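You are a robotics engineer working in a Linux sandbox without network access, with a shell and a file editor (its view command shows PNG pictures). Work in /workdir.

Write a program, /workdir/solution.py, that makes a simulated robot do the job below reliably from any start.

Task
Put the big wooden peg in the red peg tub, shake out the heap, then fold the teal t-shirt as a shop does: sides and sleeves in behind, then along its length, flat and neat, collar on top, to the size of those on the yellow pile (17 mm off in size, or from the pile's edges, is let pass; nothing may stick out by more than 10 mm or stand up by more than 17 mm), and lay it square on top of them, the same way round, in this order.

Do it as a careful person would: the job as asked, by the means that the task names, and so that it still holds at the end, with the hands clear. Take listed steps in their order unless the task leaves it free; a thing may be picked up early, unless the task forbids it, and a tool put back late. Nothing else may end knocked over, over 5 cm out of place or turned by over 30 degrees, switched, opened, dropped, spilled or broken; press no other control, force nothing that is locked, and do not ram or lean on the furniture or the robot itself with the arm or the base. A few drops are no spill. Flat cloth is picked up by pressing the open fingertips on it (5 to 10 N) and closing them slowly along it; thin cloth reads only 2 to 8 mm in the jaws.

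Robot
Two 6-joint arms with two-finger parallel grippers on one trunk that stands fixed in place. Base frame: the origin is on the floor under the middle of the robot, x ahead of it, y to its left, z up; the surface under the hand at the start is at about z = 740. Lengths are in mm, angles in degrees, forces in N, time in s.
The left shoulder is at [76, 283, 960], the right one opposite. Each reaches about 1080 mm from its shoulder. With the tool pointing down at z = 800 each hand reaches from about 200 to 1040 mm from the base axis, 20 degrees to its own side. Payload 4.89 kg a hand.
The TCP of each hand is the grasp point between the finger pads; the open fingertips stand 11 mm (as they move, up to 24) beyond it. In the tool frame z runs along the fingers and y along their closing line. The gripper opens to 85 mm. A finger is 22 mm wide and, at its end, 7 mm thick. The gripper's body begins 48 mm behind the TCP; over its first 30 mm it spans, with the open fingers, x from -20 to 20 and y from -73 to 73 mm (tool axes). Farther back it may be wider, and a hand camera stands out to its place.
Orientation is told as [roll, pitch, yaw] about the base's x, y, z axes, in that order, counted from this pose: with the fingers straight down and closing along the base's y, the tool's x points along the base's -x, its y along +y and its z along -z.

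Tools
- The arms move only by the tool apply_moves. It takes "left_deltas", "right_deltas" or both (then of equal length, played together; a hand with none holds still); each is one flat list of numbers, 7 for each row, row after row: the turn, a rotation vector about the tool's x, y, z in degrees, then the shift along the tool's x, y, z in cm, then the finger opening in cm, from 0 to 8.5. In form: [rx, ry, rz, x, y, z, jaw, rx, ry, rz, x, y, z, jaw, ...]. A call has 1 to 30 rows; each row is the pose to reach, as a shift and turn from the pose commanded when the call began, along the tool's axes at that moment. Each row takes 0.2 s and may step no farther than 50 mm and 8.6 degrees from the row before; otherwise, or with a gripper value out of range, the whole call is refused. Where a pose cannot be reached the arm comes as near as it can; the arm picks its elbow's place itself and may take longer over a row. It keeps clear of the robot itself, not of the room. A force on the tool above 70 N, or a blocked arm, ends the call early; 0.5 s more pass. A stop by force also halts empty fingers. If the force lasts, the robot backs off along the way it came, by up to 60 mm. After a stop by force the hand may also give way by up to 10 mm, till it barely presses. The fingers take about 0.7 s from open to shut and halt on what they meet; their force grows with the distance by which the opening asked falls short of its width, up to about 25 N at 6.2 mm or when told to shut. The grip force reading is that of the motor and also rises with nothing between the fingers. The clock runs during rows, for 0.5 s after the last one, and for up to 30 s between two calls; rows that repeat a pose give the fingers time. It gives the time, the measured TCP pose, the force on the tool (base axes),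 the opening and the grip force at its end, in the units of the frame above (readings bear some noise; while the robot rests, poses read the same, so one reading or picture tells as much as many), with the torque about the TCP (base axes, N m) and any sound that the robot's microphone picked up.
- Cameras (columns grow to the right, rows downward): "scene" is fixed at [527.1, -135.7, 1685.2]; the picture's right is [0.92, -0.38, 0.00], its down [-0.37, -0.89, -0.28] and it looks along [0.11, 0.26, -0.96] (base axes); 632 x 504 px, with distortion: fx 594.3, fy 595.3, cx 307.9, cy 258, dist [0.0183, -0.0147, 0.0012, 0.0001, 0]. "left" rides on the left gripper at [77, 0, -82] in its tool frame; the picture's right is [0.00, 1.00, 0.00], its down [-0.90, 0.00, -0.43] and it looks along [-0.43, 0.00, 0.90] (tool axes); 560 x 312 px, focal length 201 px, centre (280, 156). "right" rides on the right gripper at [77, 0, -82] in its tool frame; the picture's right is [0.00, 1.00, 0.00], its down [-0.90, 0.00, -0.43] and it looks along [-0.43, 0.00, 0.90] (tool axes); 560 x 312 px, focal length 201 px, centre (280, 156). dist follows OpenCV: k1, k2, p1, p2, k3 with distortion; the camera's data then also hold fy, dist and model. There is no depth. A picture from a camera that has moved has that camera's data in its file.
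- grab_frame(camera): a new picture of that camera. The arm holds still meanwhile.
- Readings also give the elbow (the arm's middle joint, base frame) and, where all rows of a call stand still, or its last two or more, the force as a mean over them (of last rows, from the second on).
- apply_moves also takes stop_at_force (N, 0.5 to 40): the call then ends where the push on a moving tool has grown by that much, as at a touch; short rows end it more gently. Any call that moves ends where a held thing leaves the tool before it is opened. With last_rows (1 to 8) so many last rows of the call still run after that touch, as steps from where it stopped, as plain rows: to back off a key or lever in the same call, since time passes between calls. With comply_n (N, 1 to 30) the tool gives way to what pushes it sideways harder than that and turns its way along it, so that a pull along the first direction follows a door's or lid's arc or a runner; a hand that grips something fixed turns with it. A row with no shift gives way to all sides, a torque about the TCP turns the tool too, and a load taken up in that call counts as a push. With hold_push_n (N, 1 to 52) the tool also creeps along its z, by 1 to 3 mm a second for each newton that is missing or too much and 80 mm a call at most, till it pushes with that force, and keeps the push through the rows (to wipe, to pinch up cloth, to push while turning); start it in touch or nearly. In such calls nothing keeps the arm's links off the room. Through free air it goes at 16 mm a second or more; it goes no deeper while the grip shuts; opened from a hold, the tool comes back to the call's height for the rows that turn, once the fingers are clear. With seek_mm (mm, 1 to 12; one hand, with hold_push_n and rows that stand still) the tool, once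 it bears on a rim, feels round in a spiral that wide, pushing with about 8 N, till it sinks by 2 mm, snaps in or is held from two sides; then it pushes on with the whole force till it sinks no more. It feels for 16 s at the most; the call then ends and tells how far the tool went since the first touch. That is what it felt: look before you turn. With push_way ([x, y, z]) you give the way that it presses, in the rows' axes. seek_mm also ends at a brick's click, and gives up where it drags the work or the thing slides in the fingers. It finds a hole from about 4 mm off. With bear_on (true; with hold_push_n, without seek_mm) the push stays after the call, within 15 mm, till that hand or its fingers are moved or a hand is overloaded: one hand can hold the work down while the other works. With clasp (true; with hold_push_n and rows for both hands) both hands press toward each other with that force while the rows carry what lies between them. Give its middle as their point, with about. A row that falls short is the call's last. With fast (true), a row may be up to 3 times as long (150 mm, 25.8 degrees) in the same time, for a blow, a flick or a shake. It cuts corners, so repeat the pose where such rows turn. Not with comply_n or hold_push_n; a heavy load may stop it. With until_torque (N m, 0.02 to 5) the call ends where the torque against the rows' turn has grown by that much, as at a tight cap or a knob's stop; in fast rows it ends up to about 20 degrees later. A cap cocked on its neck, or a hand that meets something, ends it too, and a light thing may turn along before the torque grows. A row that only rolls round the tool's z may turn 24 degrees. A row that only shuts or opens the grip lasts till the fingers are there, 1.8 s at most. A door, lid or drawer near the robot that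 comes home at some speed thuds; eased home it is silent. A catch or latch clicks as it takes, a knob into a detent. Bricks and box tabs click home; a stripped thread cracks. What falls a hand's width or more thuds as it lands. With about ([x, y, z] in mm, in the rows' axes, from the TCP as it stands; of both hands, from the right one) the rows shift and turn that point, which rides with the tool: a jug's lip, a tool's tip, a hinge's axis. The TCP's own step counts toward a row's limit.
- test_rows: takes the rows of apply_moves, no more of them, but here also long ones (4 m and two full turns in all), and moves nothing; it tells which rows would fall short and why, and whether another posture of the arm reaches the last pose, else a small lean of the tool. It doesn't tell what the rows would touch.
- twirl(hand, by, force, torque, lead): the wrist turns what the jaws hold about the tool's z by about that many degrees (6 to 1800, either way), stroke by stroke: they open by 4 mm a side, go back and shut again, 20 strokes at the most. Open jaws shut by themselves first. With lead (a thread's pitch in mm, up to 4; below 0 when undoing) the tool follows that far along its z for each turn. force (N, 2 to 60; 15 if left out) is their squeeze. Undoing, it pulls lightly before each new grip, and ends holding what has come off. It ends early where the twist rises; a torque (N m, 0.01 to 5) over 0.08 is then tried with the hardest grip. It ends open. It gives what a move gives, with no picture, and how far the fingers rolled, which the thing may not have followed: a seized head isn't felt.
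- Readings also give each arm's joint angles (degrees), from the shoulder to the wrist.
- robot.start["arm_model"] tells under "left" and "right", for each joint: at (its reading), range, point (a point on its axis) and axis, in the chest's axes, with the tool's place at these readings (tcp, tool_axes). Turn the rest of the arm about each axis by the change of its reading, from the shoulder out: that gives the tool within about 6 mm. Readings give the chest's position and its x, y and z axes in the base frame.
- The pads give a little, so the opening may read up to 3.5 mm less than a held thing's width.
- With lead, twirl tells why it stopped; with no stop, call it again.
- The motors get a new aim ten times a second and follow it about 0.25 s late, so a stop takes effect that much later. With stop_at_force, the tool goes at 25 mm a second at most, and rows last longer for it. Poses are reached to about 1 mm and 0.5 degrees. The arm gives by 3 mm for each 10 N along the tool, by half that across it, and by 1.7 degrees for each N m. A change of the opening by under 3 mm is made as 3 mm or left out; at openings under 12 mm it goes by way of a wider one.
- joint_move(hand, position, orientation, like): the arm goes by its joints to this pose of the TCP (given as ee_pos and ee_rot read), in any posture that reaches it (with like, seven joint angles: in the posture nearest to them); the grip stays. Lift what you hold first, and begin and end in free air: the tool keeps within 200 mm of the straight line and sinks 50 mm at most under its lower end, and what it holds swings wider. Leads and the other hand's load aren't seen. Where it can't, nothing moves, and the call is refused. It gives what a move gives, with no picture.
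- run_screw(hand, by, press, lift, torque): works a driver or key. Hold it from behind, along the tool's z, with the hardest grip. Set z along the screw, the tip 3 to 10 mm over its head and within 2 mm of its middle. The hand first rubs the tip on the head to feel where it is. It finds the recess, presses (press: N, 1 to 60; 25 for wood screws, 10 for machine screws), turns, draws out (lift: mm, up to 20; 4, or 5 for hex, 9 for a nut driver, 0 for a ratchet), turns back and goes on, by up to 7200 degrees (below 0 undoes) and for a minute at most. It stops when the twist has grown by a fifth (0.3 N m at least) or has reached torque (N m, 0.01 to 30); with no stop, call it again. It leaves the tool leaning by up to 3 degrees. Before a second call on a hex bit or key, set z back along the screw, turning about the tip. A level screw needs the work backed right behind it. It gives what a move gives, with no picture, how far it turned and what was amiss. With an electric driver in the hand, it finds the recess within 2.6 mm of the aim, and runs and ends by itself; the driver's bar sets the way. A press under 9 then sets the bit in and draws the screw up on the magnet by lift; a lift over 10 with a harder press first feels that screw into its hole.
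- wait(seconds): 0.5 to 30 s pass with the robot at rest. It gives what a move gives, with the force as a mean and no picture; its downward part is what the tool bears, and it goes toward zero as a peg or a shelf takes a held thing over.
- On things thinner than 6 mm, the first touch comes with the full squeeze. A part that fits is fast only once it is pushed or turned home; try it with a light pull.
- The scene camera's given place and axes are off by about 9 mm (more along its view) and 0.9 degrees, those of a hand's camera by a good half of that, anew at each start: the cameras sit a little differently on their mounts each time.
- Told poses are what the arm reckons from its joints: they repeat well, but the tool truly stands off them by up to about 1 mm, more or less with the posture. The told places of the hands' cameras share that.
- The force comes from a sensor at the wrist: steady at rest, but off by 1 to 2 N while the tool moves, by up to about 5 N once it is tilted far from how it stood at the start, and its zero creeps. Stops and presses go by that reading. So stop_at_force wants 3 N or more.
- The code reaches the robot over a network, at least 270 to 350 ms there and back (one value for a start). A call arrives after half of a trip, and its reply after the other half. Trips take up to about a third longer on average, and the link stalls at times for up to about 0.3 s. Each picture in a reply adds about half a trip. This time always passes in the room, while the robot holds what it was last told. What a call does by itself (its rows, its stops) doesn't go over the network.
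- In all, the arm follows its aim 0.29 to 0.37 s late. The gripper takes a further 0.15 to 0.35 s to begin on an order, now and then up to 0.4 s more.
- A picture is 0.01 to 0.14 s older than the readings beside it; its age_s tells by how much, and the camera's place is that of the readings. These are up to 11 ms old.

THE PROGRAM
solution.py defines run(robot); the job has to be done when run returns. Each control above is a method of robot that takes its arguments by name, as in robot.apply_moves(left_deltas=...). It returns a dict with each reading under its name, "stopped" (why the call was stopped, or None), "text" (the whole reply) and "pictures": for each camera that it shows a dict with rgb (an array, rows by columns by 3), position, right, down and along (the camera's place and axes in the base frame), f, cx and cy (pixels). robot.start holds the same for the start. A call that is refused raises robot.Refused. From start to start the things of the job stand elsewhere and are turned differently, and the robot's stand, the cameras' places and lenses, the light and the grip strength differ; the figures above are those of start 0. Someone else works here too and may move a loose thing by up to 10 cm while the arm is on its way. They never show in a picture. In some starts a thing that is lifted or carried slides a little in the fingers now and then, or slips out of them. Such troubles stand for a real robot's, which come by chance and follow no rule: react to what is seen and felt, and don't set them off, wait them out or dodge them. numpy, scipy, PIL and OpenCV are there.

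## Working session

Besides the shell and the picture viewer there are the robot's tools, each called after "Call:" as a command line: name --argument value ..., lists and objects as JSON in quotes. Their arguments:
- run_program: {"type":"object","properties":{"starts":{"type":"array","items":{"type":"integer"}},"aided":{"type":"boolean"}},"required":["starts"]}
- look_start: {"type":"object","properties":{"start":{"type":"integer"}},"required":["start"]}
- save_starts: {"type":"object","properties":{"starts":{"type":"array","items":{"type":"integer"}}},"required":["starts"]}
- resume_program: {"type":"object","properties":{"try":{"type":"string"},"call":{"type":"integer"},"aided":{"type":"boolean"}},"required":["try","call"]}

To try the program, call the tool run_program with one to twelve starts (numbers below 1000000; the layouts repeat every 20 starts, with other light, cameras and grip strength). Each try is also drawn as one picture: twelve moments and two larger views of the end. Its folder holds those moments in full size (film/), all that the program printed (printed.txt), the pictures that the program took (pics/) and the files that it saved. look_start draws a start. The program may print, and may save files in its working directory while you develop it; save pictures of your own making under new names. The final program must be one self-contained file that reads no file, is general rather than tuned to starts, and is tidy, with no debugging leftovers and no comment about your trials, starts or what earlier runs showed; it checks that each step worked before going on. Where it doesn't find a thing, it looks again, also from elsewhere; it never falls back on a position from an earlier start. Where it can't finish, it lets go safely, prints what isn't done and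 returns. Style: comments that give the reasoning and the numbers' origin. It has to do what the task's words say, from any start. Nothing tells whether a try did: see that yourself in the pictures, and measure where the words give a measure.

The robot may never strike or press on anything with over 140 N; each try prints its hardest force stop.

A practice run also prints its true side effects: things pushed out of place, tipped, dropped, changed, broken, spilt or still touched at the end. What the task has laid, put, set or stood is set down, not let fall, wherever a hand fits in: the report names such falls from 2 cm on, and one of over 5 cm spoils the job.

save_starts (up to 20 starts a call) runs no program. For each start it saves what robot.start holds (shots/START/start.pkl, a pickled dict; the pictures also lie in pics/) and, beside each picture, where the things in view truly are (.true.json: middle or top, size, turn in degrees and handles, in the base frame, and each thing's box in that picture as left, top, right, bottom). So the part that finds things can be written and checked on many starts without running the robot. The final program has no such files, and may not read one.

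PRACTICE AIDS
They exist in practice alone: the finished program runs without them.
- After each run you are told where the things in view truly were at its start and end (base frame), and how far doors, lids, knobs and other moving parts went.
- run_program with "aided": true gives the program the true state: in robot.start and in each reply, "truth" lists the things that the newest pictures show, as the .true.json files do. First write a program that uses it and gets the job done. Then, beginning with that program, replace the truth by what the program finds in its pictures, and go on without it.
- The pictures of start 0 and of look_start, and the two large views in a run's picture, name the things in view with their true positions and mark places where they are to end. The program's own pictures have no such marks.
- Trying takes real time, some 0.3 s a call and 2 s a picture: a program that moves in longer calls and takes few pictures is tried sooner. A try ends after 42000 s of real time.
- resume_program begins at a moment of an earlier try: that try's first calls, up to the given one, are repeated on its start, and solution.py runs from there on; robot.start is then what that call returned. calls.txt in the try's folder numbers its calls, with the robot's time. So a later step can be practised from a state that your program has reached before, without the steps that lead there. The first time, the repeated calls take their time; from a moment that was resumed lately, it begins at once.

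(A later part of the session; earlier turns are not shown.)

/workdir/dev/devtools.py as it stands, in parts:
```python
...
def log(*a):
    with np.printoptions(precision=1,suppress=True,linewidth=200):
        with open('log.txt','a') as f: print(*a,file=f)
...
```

```bash
cd /workdir; cat dev/camera.py dev/find.py; cat dev/off.py dev/hm.py dev/maps.py dev/hs.py dev/lg.sh; ls runs; df -h /workdir
```

```text
# ---------------------------------------------------------------- the cameras

CAMERA_ON_TOOL = vec(77.0, 0.0, -82.0)       # from the robot's data sheet
FREE_ROWS = 178                              # the fingers never reach above this picture row


@dataclass(frozen=True)
class Picture:
    """A hand camera's picture; the rows of axes are its right, down and viewing direction."""
    rgb: np.ndarray
    position: np.ndarray
    axes: np.ndarray
    focal: float
    centre: np.ndarray
    free: np.ndarray                         # where the hand itself is not in the way

    @classmethod
    def of(cls, data, jaw):
        rgb = np.asarray(data["rgb"])
        rows, columns = np.indices(rgb.shape[:2])
        gap = np.abs(columns - data["cx"]) < 0.85 * jaw - 16        # between the open fingers
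        free = (rows < FREE_ROWS) | (gap & (rows < 280))
        return cls(rgb, vec(*data["position"]), np.array([data[k] for k in ("right", "down", "along")], float),
                   data["f"], vec(data["cx"], data["cy"]), free.astype(np.uint8))

    def corrected(self, mount):
        """The picture with its camera turned (degrees) and shifted (mm) on its mount."""
        turn = Rotation.from_rotvec(mount[:3], degrees=True).as_matrix()
        return replace(self, position=self.position + mount[3:] @ self.axes, axes=turn @ self.axes)

    def pixels(self, points):
        seen = (points - self.position) @ self.axes.T
        return self.centre + self.focal * seen[..., :2] / np.maximum(seen[..., 2:], 1e-3)


@dataclass(frozen=True)
class Grid:
    """A level raster: rows run along axis, columns to its left."""
    middle: np.ndarray
    half: tuple
    z: float
    step: float = 2.0
    axis: np.ndarray = field(default_factory=lambda: vec(1, 0))

    @property
    def shape(self):
        return tuple(2 * int(h / self.step) + 1 for h in self.half)

    def place(self, cells):
        """Base x, y of (row, column) cells."""
        offset = (np.asarray(cells, float) - (vec(*self.shape) - 1) / 2) * self.step
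        return self.middle + offset[..., :1] * self.axis + offset[..., 1:] * left_of(self.axis)

    def cell(self, places):
        offset = (np.asarray(places, float) - self.middle) @ np.array([self.axis, left_of(self.axis)]).T
        return offset / self.step + (vec(*self.shape) - 1) / 2

    def view(self, picture):
        """The picture as seen from straight above, and where that is valid."""
        corner, below, beside = (at(p, self.z) for p in self.place([(0, 0), (1, 0), (0, 1)]))
        lens = np.array([[picture.focal, 0, picture.centre[0]], [0, picture.focal, picture.centre[1]], [0, 0, 1]])
        warp = lens @ picture.axes @ np.array([beside - corner, below - corner, corner - picture.position]).T
        size, (rows, columns) = self.shape[::-1], np.ogrid[:self.shape[0], :self.shape[1]]
        rgb = cv2.warpPerspective(picture.rgb, warp, size, flags=cv2.INTER_LINEAR | cv2.WARP_INVERSE_MAP,
                                  borderMode=cv2.BORDER_REPLICATE)
        free = cv2.warpPerspective(picture.free, warp, size, flags=cv2.INTER_NEAREST | cv2.WARP_INVERSE_MAP)
        ahead = warp[2, 0] * columns + warp[2, 1] * rows + warp[2, 2] > 0
        return rgb.astype(np.float32), (free > 0) & ahead


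def blur(image, sigma):
    return cv2.GaussianBlur(np.asarray(image, np.float32), (0, 0), sigma)


def texture(rgb):
    """Local contrast as a grey picture, the same whatever the camera's gain."""
    light = np.log(rgb.sum(axis=2) + 30)
    return np.clip(128 + 400 * (blur(light, 0.8) - blur(light, 6)), 0, 255).astype(np.uint8)


def track(first, second, valid):
    """Cells (row, column) that show the same corner in two top views."""
    valid = cv2.erode(valid.astype(np.uint8), np.ones((17, 17), np.uint8))
    a = cv2.goodFeaturesToTrack(first, 60, 0.03, 9, mask=valid, blockSize=7)
    if a is None:
        return np.zeros((0, 2)), np.zeros((0, 2))
    b = cv2.calcOpticalFlowPyrLK(first, second, a, None, winSize=(15, 15), maxLevel=2)[0]
    back = cv2.calcOpticalFlowPyrLK(second, first, b, None, winSize=(15, 15), maxLevel=2)[0]
    a, b, back = a[:, 0], b[:, 0], back[:, 0]
    patch = lambda image, p: cv2.getRectSubPix(image, (15, 15), (float(p[0]), float(p[1])))
    good = [np.linalg.norm(p - r) < 0.4 and
            cv2.matchTemplate(patch(first, p), patch(second, q), cv2.TM_CCOEFF_NORMED)[0, 0] > 0.85
            for p, q, r in zip(a, b, back)]
    return a[good, ::-1], b[good, ::-1]


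def calibrate(shots, table):
    """Each hand camera's turn and shift on its mount, from (hand, picture) pairs.

    Corners are matched in top views of the table and of the floor. The true
    mounts make the two sight lines of each corner meet, and those of floor
    corners meet at z = 0.
    """
    matches = []
    for grid in (Grid(vec(700, 0), (400, 700), table + 8), Grid(vec(100, 0), (700, 1200), 0.0, 5.0)):
        views = [(texture(rgb), valid) for rgb, valid in (grid.view(picture) for _, picture in shots)]
        for i, j in combinations(range(len(shots)), 2):
            for cells in zip(*track(views[i][0], views[j][0], views[i][1] & views[j][1])):
                rays = [shots[k][1].axes @ unit(at(p, grid.z) - shots[k][1].position)
                        for k, p in zip((i, j), grid.place(cells))]
                matches.append(((i, j), rays, grid.z == 0))
    if len(matches) < 50:
        return {hand: np.zeros(6) for hand in HANDS}
    index, rays, on_floor = (np.array(column) for column in zip(*matches))
    typical = np.tile([0.3] * 3 + [3.0] * 3, 2)         # data sheet: 0.5 degrees and 5 mm in all

    def misses(mounts):
        pictures = [picture.corrected(mounts.reshape(2, 6)[HANDS.index(hand)]) for hand, picture in shots]
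        origin = np.array([p.position for p in pictures])[index]
        way = np.einsum("nki,nkij->nkj", rays, np.array([p.axes for p in pictures])[index])
        base = origin[:, 1] - origin[:, 0]
        normal = np.cross(way[:, 0] + way[:, 1], base)
        normal /= np.linalg.norm(normal, axis=1, keepdims=True)
        skew = np.sum((way[:, 0] - way[:, 1]) * normal, axis=1)
        foot = (origin - way * origin[..., 2:] / way[..., 2:])[on_floor]
        apart = np.sum((foot[:, 0] - foot[:, 1]) * np.cross(normal[on_floor], [0, 0, 1]), axis=1)
        angles = np.r_[skew, apart / np.linalg.norm(foot - origin[on_floor], axis=2).mean(axis=1)]
        return np.r_[angles * shots[0][1].focal / 0.3, mounts / typical]      # corners are good to 0.3 px

    mounts = np.zeros(12)
    for scale in (4.0, 1.0):
        mounts = optimize.least_squares(misses, mounts, loss="cauchy", f_scale=scale, x_scale=typical,
                                        max_nfev=15).x
    log("calibrated", len(index), int(on_floor.sum()), np.round(np.median(np.abs(misses(mounts))) * 0.3, 2), np.round(mounts, 2))  # DEV
    return dict(zip(HANDS, mounts.reshape(2, 6)))


# ---------------------------------------------------------------- finding things

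def top_view(pictures, grid):
    """A mosaic in which each cell comes from the nearest camera that sees it, and where one does."""
    places = grid.place(np.indices(grid.shape).transpose(1, 2, 0))
    mosaic, nearest = np.zeros((*grid.shape, 3), np.float32), np.full(grid.shape, np.inf)
    for picture in pictures:
        rgb, valid = grid.view(picture)
        offset = places - picture.position[:2]
        distance = offset[..., 0] ** 2 + offset[..., 1] ** 2 + (picture.position[2] - grid.z) ** 2
        better = valid & (distance < nearest)
        if better.any():
            # The cameras' gains differ by up to a factor of two.
            mosaic[better] = rgb[better] * 110 / max(np.percentile(picture.rgb[:FREE_ROWS:4, ::4, 1], 70), 20)
            nearest[better] = distance[better]
    return mosaic, np.isfinite(nearest)


def tints(rgb):
    """Two colour ratios that hardly change with the light: red over green, and green over red and blue.

    Measured: wood 0.3 and 0.1, teal -0.5 and 0.5, yellow 0.2 and 0.5, red 0.7 and -0.4.
    The tests below split the differences.
    """
    red, green, blue = np.log(blur(rgb, 0.7) + 4).transpose(2, 0, 1)
    return red - green, 2 * green - red - blue


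def is_teal(rgb):
    warm, green = tints(rgb)
    return (warm < -0.1) & (green > 0.2)


def is_yellow(rgb):
    warm, green = tints(rgb)
    return (warm > 0) & (green > 0.31)


def is_red(rgb):
    warm, green = tints(rgb)
    return (warm > 0.35) & (green < -0.17)


def is_wood(rgb):
    """Tells wood from the red tub, even where that shines."""
    return tints(rgb)[1] > -0.05


def largest_patch(mask):
    """The largest connected part of a mask, with its holes filled."""
    labels, count = ndimage.label(ndimage.binary_opening(mask))
    if not count:
        return np.zeros_like(mask)
    return ndimage.binary_fill_holes(labels == 1 + np.argmax(np.bincount(labels.ravel())[1:]))


@dataclass(frozen=True)
class Box:
    """An upright box, or just a frame: u runs along axis, v to its left."""
    centre: np.ndarray
    axis: np.ndarray
    length: float = 0.0
    width: float = 0.0
    top: float = 0.0

    @classmethod
    def around(cls, points, top=0.0):
        centre, (a, b), angle = cv2.minAreaRect(points.astype(np.float32))
        return cls(vec(*centre), heading(angle + (0 if a > b else 90)), max(a, b), min(a, b), top)

    def local(self, points):
        return (np.asarray(points)[..., :2] - self.centre) @ np.array([self.axis, left_of(self.axis)]).T

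    def place(self, u, v):
        return self.centre + u * self.axis + v * left_of(self.axis)

    def distance(self, points):
        """How far points (x, y, z) lie outside the box; negative inside."""
        beyond = np.c_[np.abs(self.local(points)) - (self.length / 2, self.width / 2), points[:, 2] - self.top]
        return np.linalg.norm(np.maximum(beyond, 0), axis=1) + np.minimum(beyond.max(axis=1), 0)


def find_box(pictures, grid, colour, least_area):
    """The box round the largest patch of a colour, or None."""
    rgb, seen = top_view(pictures, grid)
    cells = np.argwhere(largest_patch(colour(rgb) & seen))
    if len(cells) * grid.step ** 2 < least_area:
        return None
    return Box.around(grid.place(cells), grid.z)


def collar_end(pictures, pile):
    """The pile with its axis pointing to the collar, whose ring shows darker than plain cloth."""
    grid = Grid(pile.centre, (pile.length / 2 - 22, pile.width / 4), pile.top, axis=pile.axis)
    light = np.log(top_view(pictures, grid)[0].sum(axis=2) + 30)
    lines = np.abs(blur(light, 1.5) - blur(light, 7))
    third = len(lines) // 3
    return pile if lines[-third:].mean() > lines[:third].mean() else replace(pile, axis=-pile.axis)


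PEG_LENGTH, PEG_WIDTH, PEG_HEIGHT = 90.0, 18.0, 16.0


def peg_pattern(angle, step):
    """How a peg looks from above: a light bar, slit open at its tail, in its own shadow."""
    grid = Grid(np.zeros(2), (54, 54), 0.0, step / 3)
    u, v = np.moveaxis(Box(np.zeros(2), heading(angle)).local(grid.place(np.indices(grid.shape).T).transpose(1, 0, 2)), -1, 0)
    bar = (np.abs(u) < PEG_LENGTH / 2) & (np.abs(v) < PEG_WIDTH / 2)
    wood = bar & (np.abs(v) > -0.17 * (u + 3))
    pattern = np.where(wood, 0.4, -blur(bar, 21 / step))
    return blur(pattern, 3)[::3, ::3]


def find_peg(pictures, grid, angles=range(0, 360, 8)):
    """The best match of a peg as (correlation, box)."""
    rgb, seen = top_view(pictures, grid)
    light = np.log(rgb.sum(axis=2) + 30)
    plain = seen & ~is_teal(rgb)
    smooth = blur(light * plain, 20 / grid.step) / (blur(plain, 20 / grid.step) + 1e-6)
    light = np.clip(np.where(plain, light - smooth, 0), -0.5, 0.5).astype(np.float32)
    # A little added grain keeps unseen, blank areas from matching.
    light += np.random.default_rng(0).normal(0, 0.03, light.shape).astype(np.float32)
    best = (-1.0, None)
    for angle in angles:
        pattern = peg_pattern(angle - bearing(grid.axis), grid.step)
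        _, score, _, (column, row) = cv2.minMaxLoc(cv2.matchTemplate(light, pattern, cv2.TM_CCOEFF_NORMED))
        if score > best[0]:
            centre = grid.place(vec(row, column) + (len(pattern) - 1) / 2)
            best = (score, Box(centre, heading(angle), PEG_LENGTH, PEG_WIDTH, grid.z))
    return best


def find_front_edge(pictures, table):
    """The table's near edge as a frame that points onto the table.

    It is the line with the sharpest change of colour that has plain wood just beyond it.
    """
    best = (-np.inf, None)
    for angle in range(-8, 9, 2):
        grid = Grid(vec(500, 0), (320, 450), table, 3.0, heading(angle))
        total, count = np.zeros(grid.shape[0] - 2), np.zeros(grid.shape[0] - 2)
        for picture in pictures:
            rgb, valid = grid.view(picture)
            logs = np.log(rgb + 10)
            valid = valid[2:] & valid[:-2]
            total += (np.minimum(np.abs(logs[2:] - logs[:-2]).sum(axis=2), 0.5) * valid).sum(axis=1)
            count += valid.sum(axis=1)
        change = total / (count + 50)
        for row in range(len(change) - 12):
            score = change[row] - change[row + 3:row + 12].mean()
            if score > best[0]:
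                best = (score, Box(grid.place((row + 1, (grid.shape[1] - 1) / 2)), grid.axis))
    return best[1]
import sys,glob,json,os,time,pickle; sys.path.insert(0,'/workdir/dev')
import lib0
from lib0 import sheet
for f in ('core','camera','find','cloth'):
    if os.path.exists(f'/workdir/dev/{f}.py'): exec(open(f'/workdir/dev/{f}.py').read())
def log(*a): print(*a)
np.set_printoptions(suppress=True,linewidth=200)
RUNS=sorted(glob.glob('/workdir/runs/01[01]_start*'),key=lambda s:s[-3:])
def P(run,tag,hand,jaw=85,mounts=None):
    d=lib0.load(f'{run}/{tag}_{hand}.png'); p=Picture.of(d,jaw)
    return p if mounts is None else p.corrected(mounts[hand])
def TR(run,tag,hand): return json.load(open(f'{run}/{tag}_{hand}.json'))['truth']
def bgr(rgb,gain=None):
    g=110/max(np.median(rgb[...,0]),1) if gain is None else gain
    return np.clip(rgb[::-1,::-1,::-1]*g*1.3,0,255).astype(np.uint8).copy()
def K(f):
    d=lib0.load(f); return Picture.of(d,d['jaw']).corrected(d['mount'])
def sweep(pics,grid,zs,win=7,pairs=None):
    cost=[]
    for z in zs:
        vs=[]
        for p in pics:
            rgb,ok=replace(grid,z=z).view(p); L=np.log(rgb.sum(2)+20); L=blur(L,0.7/grid.step)-blur(L,4/grid.step); vs.append((L,ok))
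        s=0; n=1e-6
        for i,j in pairs or combinations(range(len(pics)),2):
            a,b=vs[i][0],vs[j][0]; ok=vs[i][1]&vs[j][1]; w=win/grid.step
            a=np.tanh(a/0.03); b=np.tanh(b/0.03)
            s=s+ok*blur(a*b,w)/np.sqrt(blur(a*a,w)*blur(b*b,w)+1e-9); n=n+ok
        cost.append(s/n)
    cost=np.array(cost); return np.array(zs)[cost.argmax(0)],cost.max(0)
def hcol(h,lo,hi): return cv2.applyColorMap(np.clip((h[::-1,::-1]-lo)*255/(hi-lo),0,255).astype(np.uint8),cv2.COLORMAP_TURBO)
# hm.py PRE starts [tag]: stereo height maps (over the pile top) of the last check pictures
import sys; sys.path.insert(0,'/workdir/dev')
exec(open('/workdir/dev/off.py').read())
import re
pre,ss=sys.argv[1],sys.argv[2].split(','); tag=sys.argv[3] if len(sys.argv)>3 else 'check'
tiles=[]
for s in ss:
    run=f'/workdir/runs/{pre}_start{s}'
    fs=sorted(glob.glob(f'{run}/[0-9]*_{tag}_*.png'))[-4:]
    if not fs: continue
    pics=[K(f) for f in fs]
    t=open(run+'/log.txt').read(); line=[l for l in t.split('\n') if l.startswith('survey')][0]
    m=re.findall(r'centre=array\(\[([^\]]*)\]\), axis=array\(\[([^\]]*)\]\)',line)[2]
    c=np.array([float(x) for x in m[0].split(',')]); pos=np.array([p.position[:2] for p in pics]); 
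    ax=unit(pos[1]-pos[0]+pos[2]-pos[3]); c=pos.mean(0)
    g=Grid(c,(135,125),800,1.5,ax)
    h,q=sweep(pics,g,np.arange(785,862,1.5),win=6)
    rgb=np.zeros(g.shape+(3,)); 
    # ortho picture at the measured heights
    cells=np.stack(np.indices(g.shape),-1); P3=np.dstack([g.place(cells),ndimage.median_filter(h,7)])
    d=np.array([np.linalg.norm(P3[...,:2]-p.position[:2],axis=2) for p in pics]).argmin(0)
    for k,p in enumerate(pics):
        px=p.pixels(P3).astype(np.float32); v=cv2.remap(p.rgb,px[...,0],px[...,1],cv2.INTER_LINEAR); rgb[d==k]=v[d==k]
    teal=ndimage.binary_erosion(ndimage.binary_fill_holes(is_teal(rgb.astype(np.float32))),iterations=4)
    hm=ndimage.median_filter(h,5)-791
    print(s,'pct 10/50/90/99',np.percentile(hm[teal],[10,50,90,99]).round(),'true top',json.load(open(fs[-1][:-3]+'json'))['tee']['top_z']-791)
    a=hcol(hm,0,60); a[~ndimage.binary_dilation(teal,iterations=4)]//=4
    im=np.vstack([bgr(rgb,1.0),a]); im=cv2.resize(im,None,fx=1.4,fy=1.4); cv2.putText(im,s,(3,14),0,0.5,(0,255,255),1); tiles.append(im)
n=6
rows=[np.hstack(tiles[i:i+n]+[tiles[0]*0]*(n-len(tiles[i:i+n]) if len(tiles)>n else 0)) for i in range(0,len(tiles),n)]
cv2.imwrite('/workdir/v/a.png',np.vstack(rows))
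# maps.py run_prefix starts(comma) [cols width]: one row of cropped maps per start
import sys,glob,os,cv2,numpy as np
def crop(f,half):
    im=cv2.imread(f); t=(im[...,1].astype(int)-im[...,2]>12).astype(np.uint8); t=cv2.morphologyEx(t,cv2.MORPH_OPEN,np.ones((5,5)))
    n,l,st,ce=cv2.connectedComponentsWithStats(t); k=1+np.argmax(st[1:,4]) if n>1 else 0
    sc=1.5 if im.shape[0]>450 else 1.0; h=int(half/sc)
    o=cv2.getRectSubPix(im,(2*h,2*h),(float(st[k,0]+st[k,2]/2),float(st[k,1]+st[k,3]/2)))
    return o
if __name__=='__main__':
    pre,ss=sys.argv[1],sys.argv[2].split(','); pat=sys.argv[3] if len(sys.argv)>3 else ''; w=int(sys.argv[4]) if len(sys.argv)>4 else 200; half=int(sys.argv[5]) if len(sys.argv)>5 else 270; cols=int(sys.argv[6]) if len(sys.argv)>6 else 0
    import re; rows=[]
    for s in ss:
        r=[]
        for f in sorted(glob.glob(f'/workdir/runs/{pre}_start{s}/map*.png')):
            if re.search(pat,os.path.basename(f)):
                im=cv2.resize(crop(f,half),(w,w),interpolation=cv2.INTER_AREA if w<2*half/1.5 else cv2.INTER_CUBIC); cv2.putText(im,s+' '+os.path.basename(f)[3:-4],(3,12),0,0.4,(0,255,255),1); r.append(im)
        rows.append(r)
    if cols: a=sum(rows,[]); rows=[a[i:i+cols] for i in range(0,len(a),cols)]
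    n=max(map(len,rows)); cv2.imwrite('/workdir/v/a.png',np.vstack([np.hstack(r+[np.zeros((w,w,3),np.uint8)]*(n-len(r))) for r in rows]))
# hs.py PRE starts tag index [half]: stereo height map (over the table) of a two-hand look; index counts looks with that tag
import sys; sys.path.insert(0,'/workdir/dev')
exec(open('/workdir/dev/off.py').read())
pre,ss,tag,idx=sys.argv[1],sys.argv[2].split(','),sys.argv[3],int(sys.argv[4]); hu=int(sys.argv[5]) if len(sys.argv)>5 else 240; hv=int(sys.argv[6]) if len(sys.argv)>6 else 115
sc=float(sys.argv[7]) if len(sys.argv)>7 else 1.3
tiles=[]
for s in ss:
    run=f'/workdir/runs/{pre}_start{s}'
    ls=sorted(glob.glob(f'{run}/[0-9]*_{tag}_left.png'))
    if not ls: continue
    f=ls[idx]; n=int(os.path.basename(f)[:2]); fs=[f,f'{run}/%02d_{tag}_right.png'%(n+1)]
    pics=[K(f) for f in fs]; c=np.mean([p.position[:2] for p in pics],0)
    c=Cloth(pics,Grid(c,(400,340),750,1.5)).middle
    g=Grid(c,(hu,hv),750,1.5)
    h,q=sweep(pics,g,np.arange(738,800,1.5),win=6)
    rgb=np.zeros(g.shape+(3,)); cells=np.stack(np.indices(g.shape),-1); P3=np.dstack([g.place(cells),ndimage.median_filter(h,9)])
    d=np.array([np.linalg.norm(P3[...,:2]-p.position[:2],axis=2) for p in pics]).argmin(0)
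    for k,p in enumerate(pics):
        px=p.pixels(P3).astype(np.float32); v=cv2.remap(p.rgb,px[...,0],px[...,1],cv2.INTER_CUBIC); rgb[d==k]=v[d==k]
    teal=ndimage.binary_erosion(ndimage.binary_fill_holes(is_teal(rgb.astype(np.float32))),iterations=4)
    hm=ndimage.median_filter(h,5)-740
    print(s,'pct 10/50/90',np.percentile(hm[teal],[10,50,90]).round(),'true top',json.load(open(fs[-1][:-3]+'json'))['tee']['top_z']-740)
    a=hcol(hm,0,50); a[~ndimage.binary_dilation(teal,iterations=4)]//=4
    im=np.vstack([bgr(rgb,110/np.median(rgb[teal][:,1])),a]); im=cv2.resize(im,None,fx=sc,fy=sc,interpolation=cv2.INTER_CUBIC); cv2.putText(im,s,(3,14),0,0.5,(0,255,255),1); tiles.append(im)
cv2.imwrite('/workdir/v/a.png',np.hstack(tiles))
#!/bin/bash
# usage: lg.sh run_dir [from to]: compact log
sed -E "s/'own_corners.*'top_z'/top/; s/, 'corners.*//; s/np.float64//g; s/array//g; s/; the commanded pose now lies on the row's line, as far along as the tool got//; s/\[\"(left|right) joints allow[^]]*\]\"[^]]*\]//; s/the force on the tool changed by as much as was asked/touch/; s/, length=0.0//; s/, top=0.0//; s/([0-9]\.[0-9])[0-9]+/\1/g; s/\.0([], ])/\1/g; s/, /,/g" $1/log.txt | sed -n "${2:-1},${3:-999}p" | cut -c1-${W:-230}
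002_start8
003_start11
003_start2
003_start6
003_start8
004_start10
004_start11
004_start12
004_start13
004_start14
004_start16
004_start17
004_start2
004_start3
004_start6
004_start8
004_start9
005_start1
005_start10
005_start13
005_start14
005_start18
005_start19
005_start2
005_start22
005_start26
005_start33
005_start5
005_start6
006_start2
007_start19
008_start1
008_start10
008_start11
008_start13
008_start14
008_start16
008_start18
008_start19
008_start2
008_start6
008_start8
008_start9
010_start105
011_start100
011_start101
011_start103
011_start104
011_start106
011_start110
011_start111
011_start113
011_start117
011_start118
011_start119
012_start100
012_start114
013_start120
013_start121
013_start122
013_start123
013_start124
013_start125
013_start126
013_start127
013_start128
013_start129
013_start130
013_start131
014_start141
014_start143
014_start145
014_start150
014_start152
014_start153
014_start154
014_start155
014_start156
014_start157
014_start158
014_start159
015_start160
015_start161
015_start162
015_start163
015_start165
015_start166
015_start167
015_start169
015_start171
015_start173
015_start176
015_start177
016_start181
016_start182
016_start183
016_start186
016_start187
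016_start188
016_start189
016_start190
016_start191
016_start192
016_start196
016_start197
Filesystem      Size  Used Avail Use% Mounted on
/dev/vda        252G  3.0G   79G   4% /
```

```bash
cd /workdir; python3 dev/hm.py 016 181,183,188,189,190,196; cp v/a.png v/b.png; python3 dev/hm.py 014 141,152,154,157,145,158; ls runs/016_start181 | head -100; ls runs/016_start181/film
```

```text
181 pct 10/50/90/99 [26. 32. 40. 52.] true top 40.0
183 pct 10/50/90/99 [18. 27. 36. 48.] true top 50.0
188 pct 10/50/90/99 [16. 30. 40. 44.] true top 44.0
189 pct 10/50/90/99 [20. 32. 36. 44.] true top 43.0
190 pct 10/50/90/99 [22. 32. 46. 51.] true top 48.0
196 pct 10/50/90/99 [20. 28. 40. 42.] true top 43.0
141 pct 10/50/90/99 [22. 30. 39. 44.] true top 40.0
152 pct 10/50/90/99 [ 9. 24. 38. 45.] true top 44.0
154 pct 10/50/90/99 [15. 27. 36. 38.] true top 40.0
157 pct 10/50/90/99 [12. 30. 36. 46.] true top 40.0
158 pct 10/50/90/99 [22. 28. 39. 46.] true top 44.0
01_survey_left.json
01_survey_left.png
02_survey_right.json
02_survey_right.png
03_survey_left.json
03_survey_left.png
04_survey_right.json
04_survey_right.png
05_survey_left.json
05_survey_left.png
06_survey_right.json
06_survey_right.png
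07_survey_left.json
07_survey_left.png
08_survey_right.json
08_survey_right.png
09_survey_right.json
09_survey_right.png
10_survey_left.json
10_survey_left.png
11_survey_left.json
11_survey_left.png
12_survey_left.json
12_survey_left.png
13_survey_left.json
13_survey_left.png
14_spread_left.json
14_spread_left.png
15_spread_right.json
15_spread_right.png
16_spread_left.json
16_spread_left.png
17_spread_right.json
17_spread_right.png
18_spread_left.json
18_spread_left.png
19_spread_right.json
19_spread_right.png
20_sides_left.json
20_sides_left.png
21_sides_right.json
21_sides_right.png
22_sides_left.json
22_sides_left.png
23_sides_right.json
23_sides_right.png
24_strip_left.json
24_strip_left.png
25_strip_left.json
25_strip_left.png
26_strip_left.json
26_strip_left.png
27_strip_left.json
27_strip_left.png
28_strip_left.json
28_strip_left.png
29_across_left.json
29_across_left.png
30_across_right.json
30_across_right.png
31_packet_left.json
31_packet_left.png
32_packet_left.json
32_packet_left.png
33_packet_left.json
33_packet_left.png
34_across_right.json
34_across_right.png
35_hang_left.json
35_hang_left.png
36_hang_right.json
36_hang_right.png
37_laid_left.json
37_laid_left.png
38_laid_right.json
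38_laid_right.png
39_open_left.json
39_open_left.png
40_open_right.json
40_open_right.png
41_check_right.json
41_check_right.png
42_check_right.json
42_check_right.png
43_check_right.json
43_check_right.png
44_check_right.json
44_check_right.png
calls.txt
film
film.png
log.txt
map15_spread.png
map17_spread.png
map19_spread.png
map21_sides.png
map23_sides.png
map30_across.png
map44_check.png
pics
00_0s.png
01_20s.png
02_37s.png
03_51s.png
04_69s.png
05_93s.png
06_114s.png
07_140s.png
08_169s.png
09_190s.png
10_228s.png
11_265s.png
```

View /workdir/v/b.png

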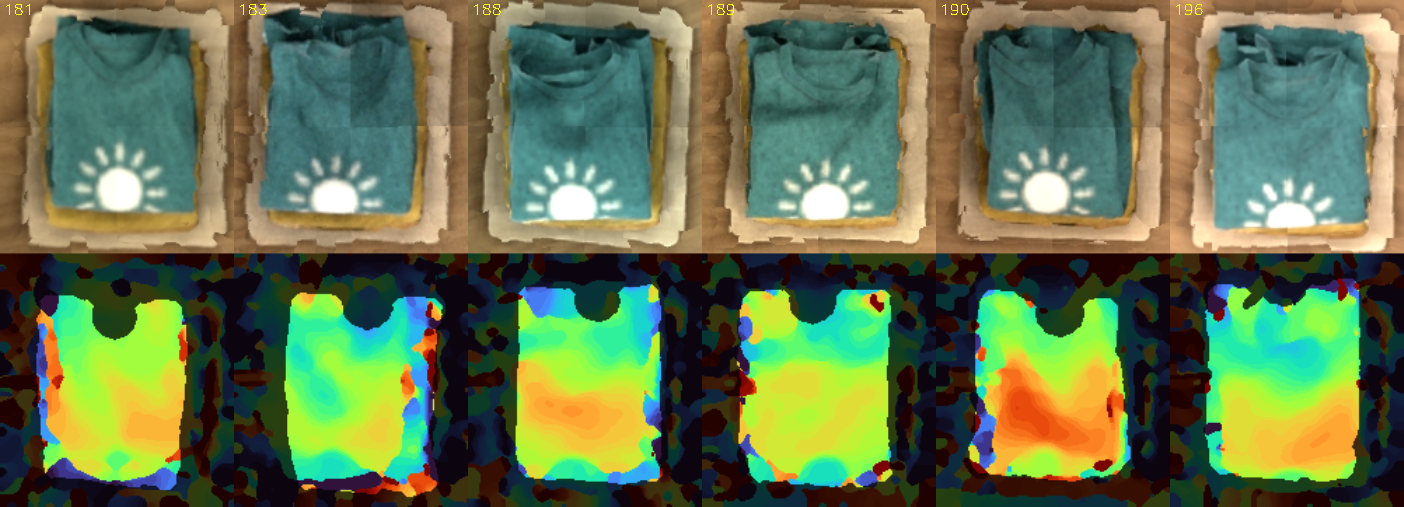

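View /workdir/v/a.png

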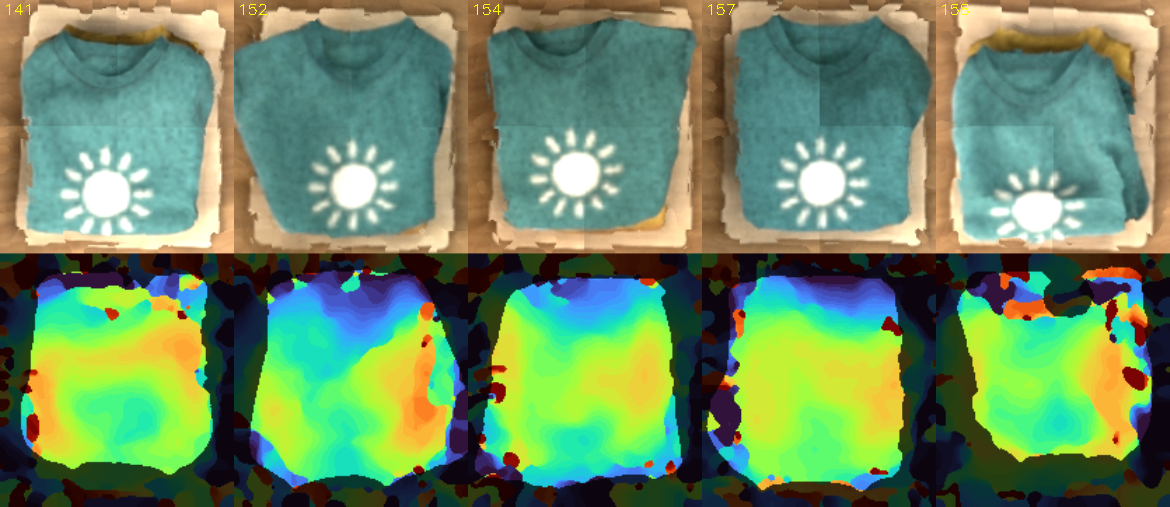

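```bash
cd /workdir; cat dev/dry.py; cat dev/t_two.py; cat dev/fake.py | head -40; W=260 dev/lg.sh runs/016_start189 | tail -32
```

```text
# dry run: ideal arms, paper-fold cloth, synthetic top views. usage: dry.py [layouts]
import sys,os,re,traceback,time; sys.path.insert(0,'/workdir/dev')
os.environ['OMP_NUM_THREADS']='1'; os.environ['OPENBLAS_NUM_THREADS']='1'
import numpy as np, cv2
cv2.setNumThreads(1)
from scipy.spatial.transform import Rotation as Rot
os.chdir('/workdir')
from lib0 import start,truth
from known import PILE
FRONT=[520,470,370,320,520,520,320,470,370,420,420,320,370,370,420,470,420,420,470,520]
O0=(0,3,4,7,8,9,11,12,15,16,17)
D=np.diag([-1.,1,-1]); H=('left','right')
hd=lambda a:np.array([np.cos(np.radians(a)),np.sin(np.radians(a))]); lf=lambda v:np.array([-v[1],v[0]])
def dense(poly):
    poly=np.array(poly,float); g=np.mgrid[-300:500:2.,-300:300:2.].reshape(2,-1).T
    from matplotlib.path import Path
    return g[Path(poly).contains_points(g)]
def dense(poly):
    m=np.zeros((500,400),np.uint8); cv2.fillPoly(m,[np.round((np.array(poly,float)[:,::-1]+(400,400))/2).astype(np.int32)],1)
    return np.argwhere(m)*2.-400
half=[(0,52),(45,135),(108,230),(172,182),(165,153),(435,150)]
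SHIRT=dense([(25,0)]+half+[(u,-v) for u,v in half[::-1]])
class Fake:
    class Refused(Exception): pass
    def __init__(s,i,ns):
        s.i=i; s.start=start(i); s.T=truth(i); s.ns=ns; s.r=dict(s.start); s.t=0; s.minclr=999; s.bad=0; s.calls=0; s.minobs=999
        s.peg=np.array(s.T['big wooden peg']['centre'][:2]),s.T['big wooden peg']['yaw']
        t=s.T['red peg tub']; s.tub=ns['Box'](np.array(t['centre'][:2]),hd(t['yaw']+90),140,90,780)
        s.pile=ns['Box'](np.array(PILE[i][:2]),hd(PILE[i][2]),218,183,791)
        c=np.array(s.T['teal t-shirt']['centre'][:2]); sg=1 if i in O0 else -1
        s.cloth=c+sg*dense([(104,70),(40,80),(-30,60),(-60,0),(-112,-72),(-50,-100),(20,-95),(85,-30)]); s.sun=None
        s.held={}; s.state='heap'; s.high=0; s.tips={}
    def apply_moves(s,**k):
        f=3 if k.get('fast') else 1; seq={}; s.calls+=1; ns=s.ns
        for h in H:
            p=np.array(s.r[h+'_ee_pos']);R=Rot.from_euler('xyz',s.r[h+'_ee_rot'],degrees=True).as_matrix()@D
            rows=np.array(k.get(h+'_deltas',[0]*6+[min(s.r.get(h+'_jaw',85),85)/10])).reshape(-1,7); assert len(rows)<=30
            prev=np.zeros(7); seq[h]=[]
            for r in rows:
                assert np.linalg.norm(r[3:6]-prev[3:6])<=5*f and np.degrees((Rot.from_rotvec(prev[:3],degrees=True).inv()*Rot.from_rotvec(r[:3],degrees=True)).magnitude())<=8.6*f and 0<=r[6]<=8.5,(h,r,prev)
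                prev=r; seq[h].append((p+R@r[3:6]*10,R@Rot.from_rotvec(r[:3],degrees=True).as_matrix(),r[6]*10))
        n=max(map(len,seq.values())); s.t+=0.9; s.r['stopped']=None; s.r['text']=''
        for i in range(n):
            P={}; s.t+=0.2
            for h in seq:
                p,R,j=seq[h][min(i,len(seq[h])-1)]
                s.r[h+'_ee_pos']=list(p); s.r[h+'_ee_rot']=list(Rot.from_matrix(R@D).as_euler('xyz',degrees=True)); s.r[h+'_jaw']=j
                A=ns['Arms'].__new__(ns['Arms']); A.reply=s.r; P[h]=A.measured(h,ns['Pose'](np.zeros(3),jaw=j,yaw=s.tips[h].yaw if h in s.tips else 0))
                tip=P[h].tip; s.tips[h]=P[h]
                if j<1 and h not in s.held and s.r[h+'_finger_gap']>10 and tip[2]<860:
                    if np.linalg.norm(tip[:2]-s.peg[0])<8 and tip[2]<750: s.held[h]='peg'
                    elif np.linalg.norm(s.cloth-tip[:2],axis=1).min()<8 and 'hold_push_n' in k: s.held[h]=tip[:2].copy(); s.high=0
                if h in s.held: s.high=max(s.high,tip[2])
                s.r[h+'_finger_gap']=max(j,0 if h not in s.held else 18 if isinstance(s.held[h],str) else 4)
                floor=791 if s.pile.distance(tip[None]*[1,1,0])[0]<0 else 746 if s.tub.distance(tip[None]*[1,1,0])[0]<0 else 740
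                if k.get('stop_at_force') and tip[2]<floor: s.r['stopped']='force'; s.r[h+'_ee_pos'][2]+=floor-tip[2]
                pts=ns['hand_points'](P[h]); o=min(s.tub.distance(pts).min(),s.pile.distance(pts).min())
                if ns['DEV']['stage'] not in('survey',) and o<min(s.minobs-3,0) and floor==740: s.minobs=o; s.say('obstacle %.0f'%o,P)
            if k.get('stop_at_force') and len(s.held)==2 and np.linalg.norm(P['left'].tip-P['right'].tip)>(268 if s.state=='hem' else 465): s.r['stopped']='force'
            rel=[h for h in s.held if s.r[h+'_jaw']>20]
            if rel: s.release(rel,P)
            st=ns['STRETCH']; ns['STRETCH']=816; c=ns['arm_clearance'](P); ns['STRETCH']=st
            if c<48 and c<s.minclr-3 and s.bad<3: s.bad+=1; s.say('clr %.0f'%c,P)
            s.minclr=min(s.minclr,c)
            if s.r['stopped']: break
        s.r['t']=round(s.t,1)
        return dict(s.r)
    def say(s,w,P): print('  L%d %s t%.0f %s'%(s.i,s.ns['DEV']['stage'],s.t,w),[(np.round(p.tip).astype(int).tolist(),round(p.yaw),np.round(p.lean).astype(int).tolist()) for p in P.values()])
    def release(s,rel,P):
        a=[s.held.pop(h) for h in rel]
        if isinstance(a[0],str): s.peg=P[rel[0]].tip[:2],P[rel[0]].yaw; return
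        a=np.mean(a,axis=0); b=np.mean([P[h].tip[:2] for h in rel],axis=0)
        if len(rel)==2:
            ac=P['left'].tip[:2]-P['right'].tip[:2]; w=np.linalg.norm(ac); ac/=w; fw=-lf(ac)
        if s.ns['DEV']['stage'] in('pile','hang','laid','open'):
            q=SHIRT[(SHIRT[:,0]<222)&(abs(SHIRT[:,1])<90)]; s.cloth=b+fw*(48-q[:,:1])+ac*q[:,1:]; s.state='done'
        elif s.high>1050 and w>350:
            q=SHIRT[SHIRT[:,0]>88]; s.cloth=b+fw*(q[:,:1]-108)+ac*q[:,1:]; s.state='hem'
            s.sun=b+fw*10 if s.i not in O0 else None
            if os.environ.get('FLIP'): s.sun=b+fw*10 if s.i in O0 else None
        elif s.high>1050:
            s.cloth=b+fw*(SHIRT[:,:1]-400)+ac*SHIRT[:,1:]; s.sun=None; s.state='flat'
        else:
            n=(a-b)/np.linalg.norm(a-b); m=(a+b)/2-n*(10 if len(rel)==2 else 0); d=(s.cloth-m)@n
            near=np.ones(len(d),bool) if len(rel)==2 else abs((s.cloth-a)@lf(n))<150
            s.cloth=s.cloth-2*(np.maximum(d,0)*near)[:,None]*n
    def wait(s,seconds): return dict(s.r)
    def grab_frame(s,camera):
        s.t+=0.6; d=dict(s.start['pictures'][camera])
        if camera!='scene':
            R=Rot.from_euler('xyz',s.r[camera+'_ee_rot'],degrees=True).as_matrix()@D
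            d.update(position=np.array(s.r[camera+'_ee_pos'])+R@[77,0,-82],right=R@[0,1,0],down=R@[-.903,0,-.43],along=R@[-.43,0,.903])
        return dict(pictures={camera:d})
    def top_view(s,pictures,grid):
        ns=s.ns; seen=s.real(pictures,grid)[1]; pl=grid.place(np.indices(grid.shape).transpose(1,2,0))
        im=np.zeros(grid.shape+(3,),np.float32); im[:]=(140,103,70)
        inb=lambda b:(abs(b.local(pl))<(b.length/2,b.width/2)).all(2)
        im[inb(s.tub)]=(160,70,65); im[inb(s.pile)]=(200,165,80)
        r=np.linalg.norm(pl-s.pile.place(90,0),axis=2); im[(abs(r-40)<3)&inb(s.pile)]*=0.7
        pb=ns['Box'](s.peg[0],hd(s.peg[1]),90,18); bar=inb(pb); im*=1-0.6*ns['blur'](bar,7/grid.step)[...,None]
        q=pb.local(pl); im[bar&(abs(q[...,1])>-0.17*(q[...,0]+3))]=(190,150,100)
        m=np.zeros(grid.shape,np.uint8); c=np.round(grid.cell(s.cloth)).astype(int); c=c[(c>=0).all(1)&(c<grid.shape).all(1)]; m[c[:,0],c[:,1]]=1
        m=cv2.morphologyEx(m,cv2.MORPH_CLOSE,np.ones((5,5),np.uint8)); im[m>0]=(65,105,100)
        if s.sun is not None: im[np.linalg.norm(pl-s.sun,axis=2)<24]=230
        return im,seen
def one(i):
    ns={'__name__':'sol'}; import types; mod=types.ModuleType('sol'); sys.modules['sol']=mod; ns=mod.__dict__
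    exec(compile(open('/workdir/solution.py').read(),'/workdir/solution.py','exec'),ns)
    f=Fake(i,ns); os.makedirs(f'/tmp/dry/{i}',exist_ok=True); os.chdir(f'/tmp/dry/{i}'); os.system('rm -f *')
    ns.setdefault('DEV',{'stage':'?'})
    f.real=ns['top_view']; ns['top_view']=f.top_view; ns['calibrate']=lambda *a:{h:np.zeros(6) for h in H}
    ns['find_front_edge']=lambda *a:ns['Box'](np.array([FRONT[i]+10.,0]),hd(0)); ns['keep']=lambda *a:ns['DEV'].update(n=ns['DEV']['n']+1)
    t=time.process_time(); ns['print']=lambda *a,**k:print(*a,**k) if k or 'Not' in str(a[0]) else None
    try: ns['run'](f)
    except Exception: print(i,traceback.format_exc()[-700:])
    os.chdir('/workdir'); L=open(f'/tmp/dry/{i}/log.txt').read()
    print('L%d %s t %.0f calls %d cpu %.0f clr %.0f'%(i,f.state,f.t,f.calls,time.process_time()-t,f.minclr),re.findall('MISHAP (.*)',L)[:2],flush=True)
if __name__=='__main__':
    from multiprocessing import Pool
    with Pool(os.cpu_count(),maxtasksperchild=1) as p: p.map(one,[int(a) for a in sys.argv[1:]] or range(20),chunksize=1)
import sys; sys.path.insert(0,'/workdir/dev')
exec(open('/workdir/dev/off.py').read())
B=[(540,-40),(490,70),(410,65),(450,-25),(540,75),(540,140),(340,55),(490,5),(410,85),(450,120),(440,150),(450,90),(400,-5),(570,-45),(440,115),(490,20),(440,120),(440,160),(490,190),(540,55)]
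UL=float(sys.argv[1]) if len(sys.argv)>1 else 385
def best(c,side,far,phase):
    near=OTHER[far]; res=[]
    pts={'pinch':((148,202,36),(UL,150,36),0,2),'top':((148,93,0),(UL,93,0),0,60),'end':((148,2,30),(UL,54,30),30,16)}[phase]
    for la,lb in sorted(product(range(-44,45,6),repeat=2),key=np.linalg.norm):
        P={h:Pose(vec(c[0]+p[0],c[1]+side*p[1],740+pts[3]),0,vec(l,side*pts[2]),p[2]) for h,p,l in ((near,pts[0],la),(far,pts[1],lb))}
        if arm_clearance(P)>58: return f'{la:3d},{lb:3d}'
    return '   X   '
for i,c in enumerate(B):
    print('%2d'%i,c,*[f"| {'R' if s<0 else 'L'} far={f[0]}: "+' '.join(best(c,s,f,p) for p in ('pinch','end')) for s in (-1,1) for f in HANDS])
# dry run against an ideal robot: catches crashes, row limits, reach and arm clearance
import sys,pickle,json,os,copy; sys.path.insert(0,'/workdir/dev')
import numpy as np
from scipy.spatial.transform import Rotation as Rot
from lib0 import start,truth
class Fake:
    class Refused(Exception): pass
    def __init__(s,i,ns,tees):
        s.start=start(i); s.ns=ns; s.r=dict(s.start); s.tees=tees; s.t=0; s.minclr=999; s.bad=0
        s.start['truth']=list(truth(i).values())
    def apply_moves(s,**k):
        f=3 if k.get('fast') else 1; D=np.diag([-1.,1,-1]); seq={}
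        for h in('left','right'):
            p=np.array(s.r[h+'_ee_pos']);R=Rot.from_euler('xyz',s.r[h+'_ee_rot'],degrees=True).as_matrix()@D
            rows=np.array(k.get(h+'_deltas',[0]*6+[s.r[h+'_finger_gap']/10])).reshape(-1,7); assert len(rows)<=30
            prev=np.zeros(7); seq[h]=[]
            for r in rows:
                assert np.linalg.norm(r[3:6]-prev[3:6])<=5*f and np.degrees((Rot.from_rotvec(prev[:3],degrees=True).inv()*Rot.from_rotvec(r[:3],degrees=True)).magnitude())<=8.6*f and 0<=r[6]<=8.55,(h,r,prev)
                prev=r; seq[h].append((p+R@r[3:6]*10,R@Rot.from_rotvec(r[:3],degrees=True).as_matrix(),r[6]*10))
        n=max(map(len,seq.values())); s.t+=0.2*n+0.9
        for i in range(n):
            P={}
            for h in seq:
                p,R,j=seq[h][min(i,len(seq[h])-1)]
                s.r[h+'_ee_pos']=list(p); s.r[h+'_ee_rot']=list(Rot.from_matrix(R@D).as_euler('xyz',degrees=True)); s.r[h+'_finger_gap']=max(j,3.5)
                A=s.ns['Arms'].__new__(s.ns['Arms']); A.reply=s.r; P[h]=A.measured(h,s.ns['Pose'](np.zeros(3),jaw=j))
            st=s.ns['STRETCH']; s.ns['STRETCH']=816; c=s.ns['arm_clearance'](P); s.ns['STRETCH']=st
            if c<25 and c<s.minclr+20 and s.bad<6: s.bad+=1; print('  t%.0f clr %.0f'%(s.t,c),[(np.round(p.tip).tolist(),round(p.yaw),np.round(p.lean).tolist()) for p in P.values()])
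            s.minclr=min(s.minclr,c)
        s.r['t']=s.t; s.r['stopped']=None
        return dict(s.r)
    def wait(s,seconds): return dict(s.r)
    def grab_frame(s,camera):
        return dict(pictures={camera:s.start['pictures'][camera]},truth=[s.tees(s)])
  not arrived: stopped in row 10 (left hand): touch "] {'left': (([ 450., 279.,1204.]),([ 450., 274.,1203.])),'right': (([ 451., -37.,1203.]),([ 451., -31.,1203.]))}
    carried t 123.7 w971 | l [450,274,1203] y-90 l[0,0] F[0.8,-3.4,-0.1] gap 2.8 | r [451,-31,1203] y-90 l[0,0] F[-0.1,2.7,-0.4] gap 2.8 clr 161
taut at 306
    carried t 126.5 w1031 | l [440,270,1200] y-90 l[0,0] F[-0.1,-2.3,-0.7] gap 2.8 | r [440,-31,1200] y-90 l[0,0] F[-0.3,2,-0.8] gap 2.8 clr 156
    carried t 132.1 w1160 | l [848,270,751] y-90 l[0,0] F[-0.7,-2.9,-0.1] gap 2.8 | r [848,-30,750] y-90 l[0,0] F[0.4,1.9,0.3] gap 2.8 clr 154
== spread 136.1
look 19 area 147494.2 True {top: 755,'lies_open': 0.9
flat? 434 [[158,158,157,159,159,158,157],[160,160,161,161,161,161,160]] [230. 226.] -0.6 0.6
== sides 141.8
fold side 1 3335 [115. 218.] [(([795.,273.,747.]),9,([28., 5.]),([-6.,30.])),(([559.,360.,742.]),-1,([-0., 0.]),([12.,30.]))]
    pinched t 152 w1311 | l [560,344,740] y-1 l[0,0] F[0,0,6.8] gap 2.4 | r [801,259,745] y9 l[28,5] F[-0.1,2.2,7.9] gap 4.8 clr 65
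    carried t 155.8 w1412 | l [555,71,760] y-1 l[12,30] F[-1.3,-0.1,0.6] gap 2.4 | r [797,152,752] y9 l[-6,30] F[0.2,-0.5,0.9] gap 4.4 clr 72
look 21 area 105257.2 True {top: 775,'lies_open': 0.7
profile [450.7 128.6] -0.6 ends [429,423,423] [83,83,81,78,77,75,74,72,68,67,67,68,68] [191,242,249,240,220,164,164,165,165,166,165,164,163]
fold side -1 3080 [112. 225.] [(([804.,-35.,742.]),-1,([0.,0.]),([ -0.,-30.])),(([ 554.,-114., 745.]),-21,([15.,-6.]),([ 30.,-30.]))]
    pinched t 174.5 w1605 | l [804,-19,739] y-1 l[0,0] F[0.2,-1.7,7.7] gap 4.4 | r [562,-100,743] y-21 l[15,-6] F[-0.2,0,7.7] gap 2.8 clr 127
    carried t 178.3 w1706 | l [805,101,754] y-1 l[0,-30] F[0.7,-1.4,0.5] gap 4 | r [561,186,759] y-21 l[30,-30] F[0.2,-0.1,-0.9] gap 2.8 clr 83
look 23 area 63803.2 True {top: 775,'lies_open': 0.4
profile [453.3 132.6] -0.6 ends [429,423,434] [86,86,85,81,77,74,72,69,64,63,63,64,65] [73,75,77,80,80,81,82,83,83,83,82,82,82]
== across 202.0
    pinched t 209.2 w1906 | l [861,170,744] y-93 l[0,-8] F[2.5,0.5,7.4] gap 4 | r [865,66,746] y87 l[1,16] F[1.1,0.3,6.2] gap 4.8 clr 65
    carried t 214.9 w2069 | l [495,191,763] y-93 l[32,-15] F[-1,-3.7,1.5] gap 3.6 | r [477,85,764] y87 l[41,14] F[0.8,0.5,-0.3] gap 3.6 clr 76
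look 30 area 34636.5 True {top: 783,'lies_open': 0.2
profile [453.4 139.8] -3.4 ends [223,221,217] [85,88,87,83,80,78] [83,83,83,82,82,82]
== pile 231.0
bite 57 hem 33 85 85 58
    pinched t 238.6 w2345 | l [514,202,745] y-95 l[9,-5] F[-1.2,0.4,7.1] gap 7.6 | r [504,78,746] y85 l[10,7] F[-1.2,1.5,8.3] gap 9.6 clr 61
    carried t 245.1 w2594 | l [553,-192,987] y-92 l[0,-7] F[0.8,-1.4,-0.5] gap 7.2 | r [549,-322,987] y88 l[0,7] F[0.4,0.5,0.1] gap 8.4 clr 70
    carried t 250.3 w2837 | l [729,-200,815] y-92 l[-12,-15] F[0.7,0.1,-0.5] gap 7.2 | r [725,-327,815] y88 l[-30,1] F[-0.7,0.4,1.8] gap 8.4 clr 75
== check 255.4
look 42 area 30819 True {top: 834,'lies_open': 0.2
FINAL {'far': [110,109,107],'near': [100,105,99],'left': [79,79,79,78,77,82,82],'right': [80,81,83,83,82,81,80],'top': 834.0}
```

```bash
cd /workdir; cat > /tmp/st.py <<'E'
import re,glob,numpy as np
for r in sorted(glob.glob('runs/016_*')):
    L=open(r+'/log.txt').read().replace('np.float64','').split('\n')
    lay=[l for l in L if l.startswith('layout')][0].split()
    out=[]
    for i,l in enumerate(L):
        if l.startswith('fold side') and 'pinched' in L[i+1] and 'carried' in L[i+2]:
            side=int(l.split()[2])
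            g=lambda s:np.array([[float(x) for x in m.split(',')] for m in re.findall(r'\| [lr] \[([^\]]*)\]',s)])
            a,b=g(L[i+1]),g(L[i+2]); o=np.argsort(a[:,0]); a,b=a[o],b[o]
            p=[x for x in L[i:] if x.startswith('profile')][0]
            m=re.match(r'profile \[([^\]]*)\] (\S+) ends \[[^\]]*\] \[([^\]]*)\] \[([^\]]*)\]',p)
            c=np.array(m[1].split(),float); ang=np.radians(float(m[2])); e=np.array(m[3 if side>0 else 4].split(','),float); other=np.array(m[4 if side>0 else 3].split(','),float)
            ax=np.array([np.cos(ang),np.sin(ang)]); lf=np.array([-ax[1],ax[0]])
            mid=(a+b)[:,:2]/2; u=(mid-c)@ax; v=side*(mid-c)@lf
            got=np.interp(u,np.arange(len(e))*30+45,e)
            out.append(f"s{side:+d} u{u.round()} mid{v.round()} err{(got-v).round()} sh{e[0]-v[0]:.0f} oth{other[-3]:.0f}")
    print(r[-3:],'wipe',lay[-2],' | '.join(out))
E
python3 /tmp/st.py; python3 dev/maps.py 016 181,183,186,187,188,189,192,196,197 'sides' 190 250 6
```

```text
Traceback (most recent call last):
  File "/tmp/st.py", line 8, in <module>
    side=int(l.split()[2])
ValueError: invalid literal for int() with base 10: '1.0'
```

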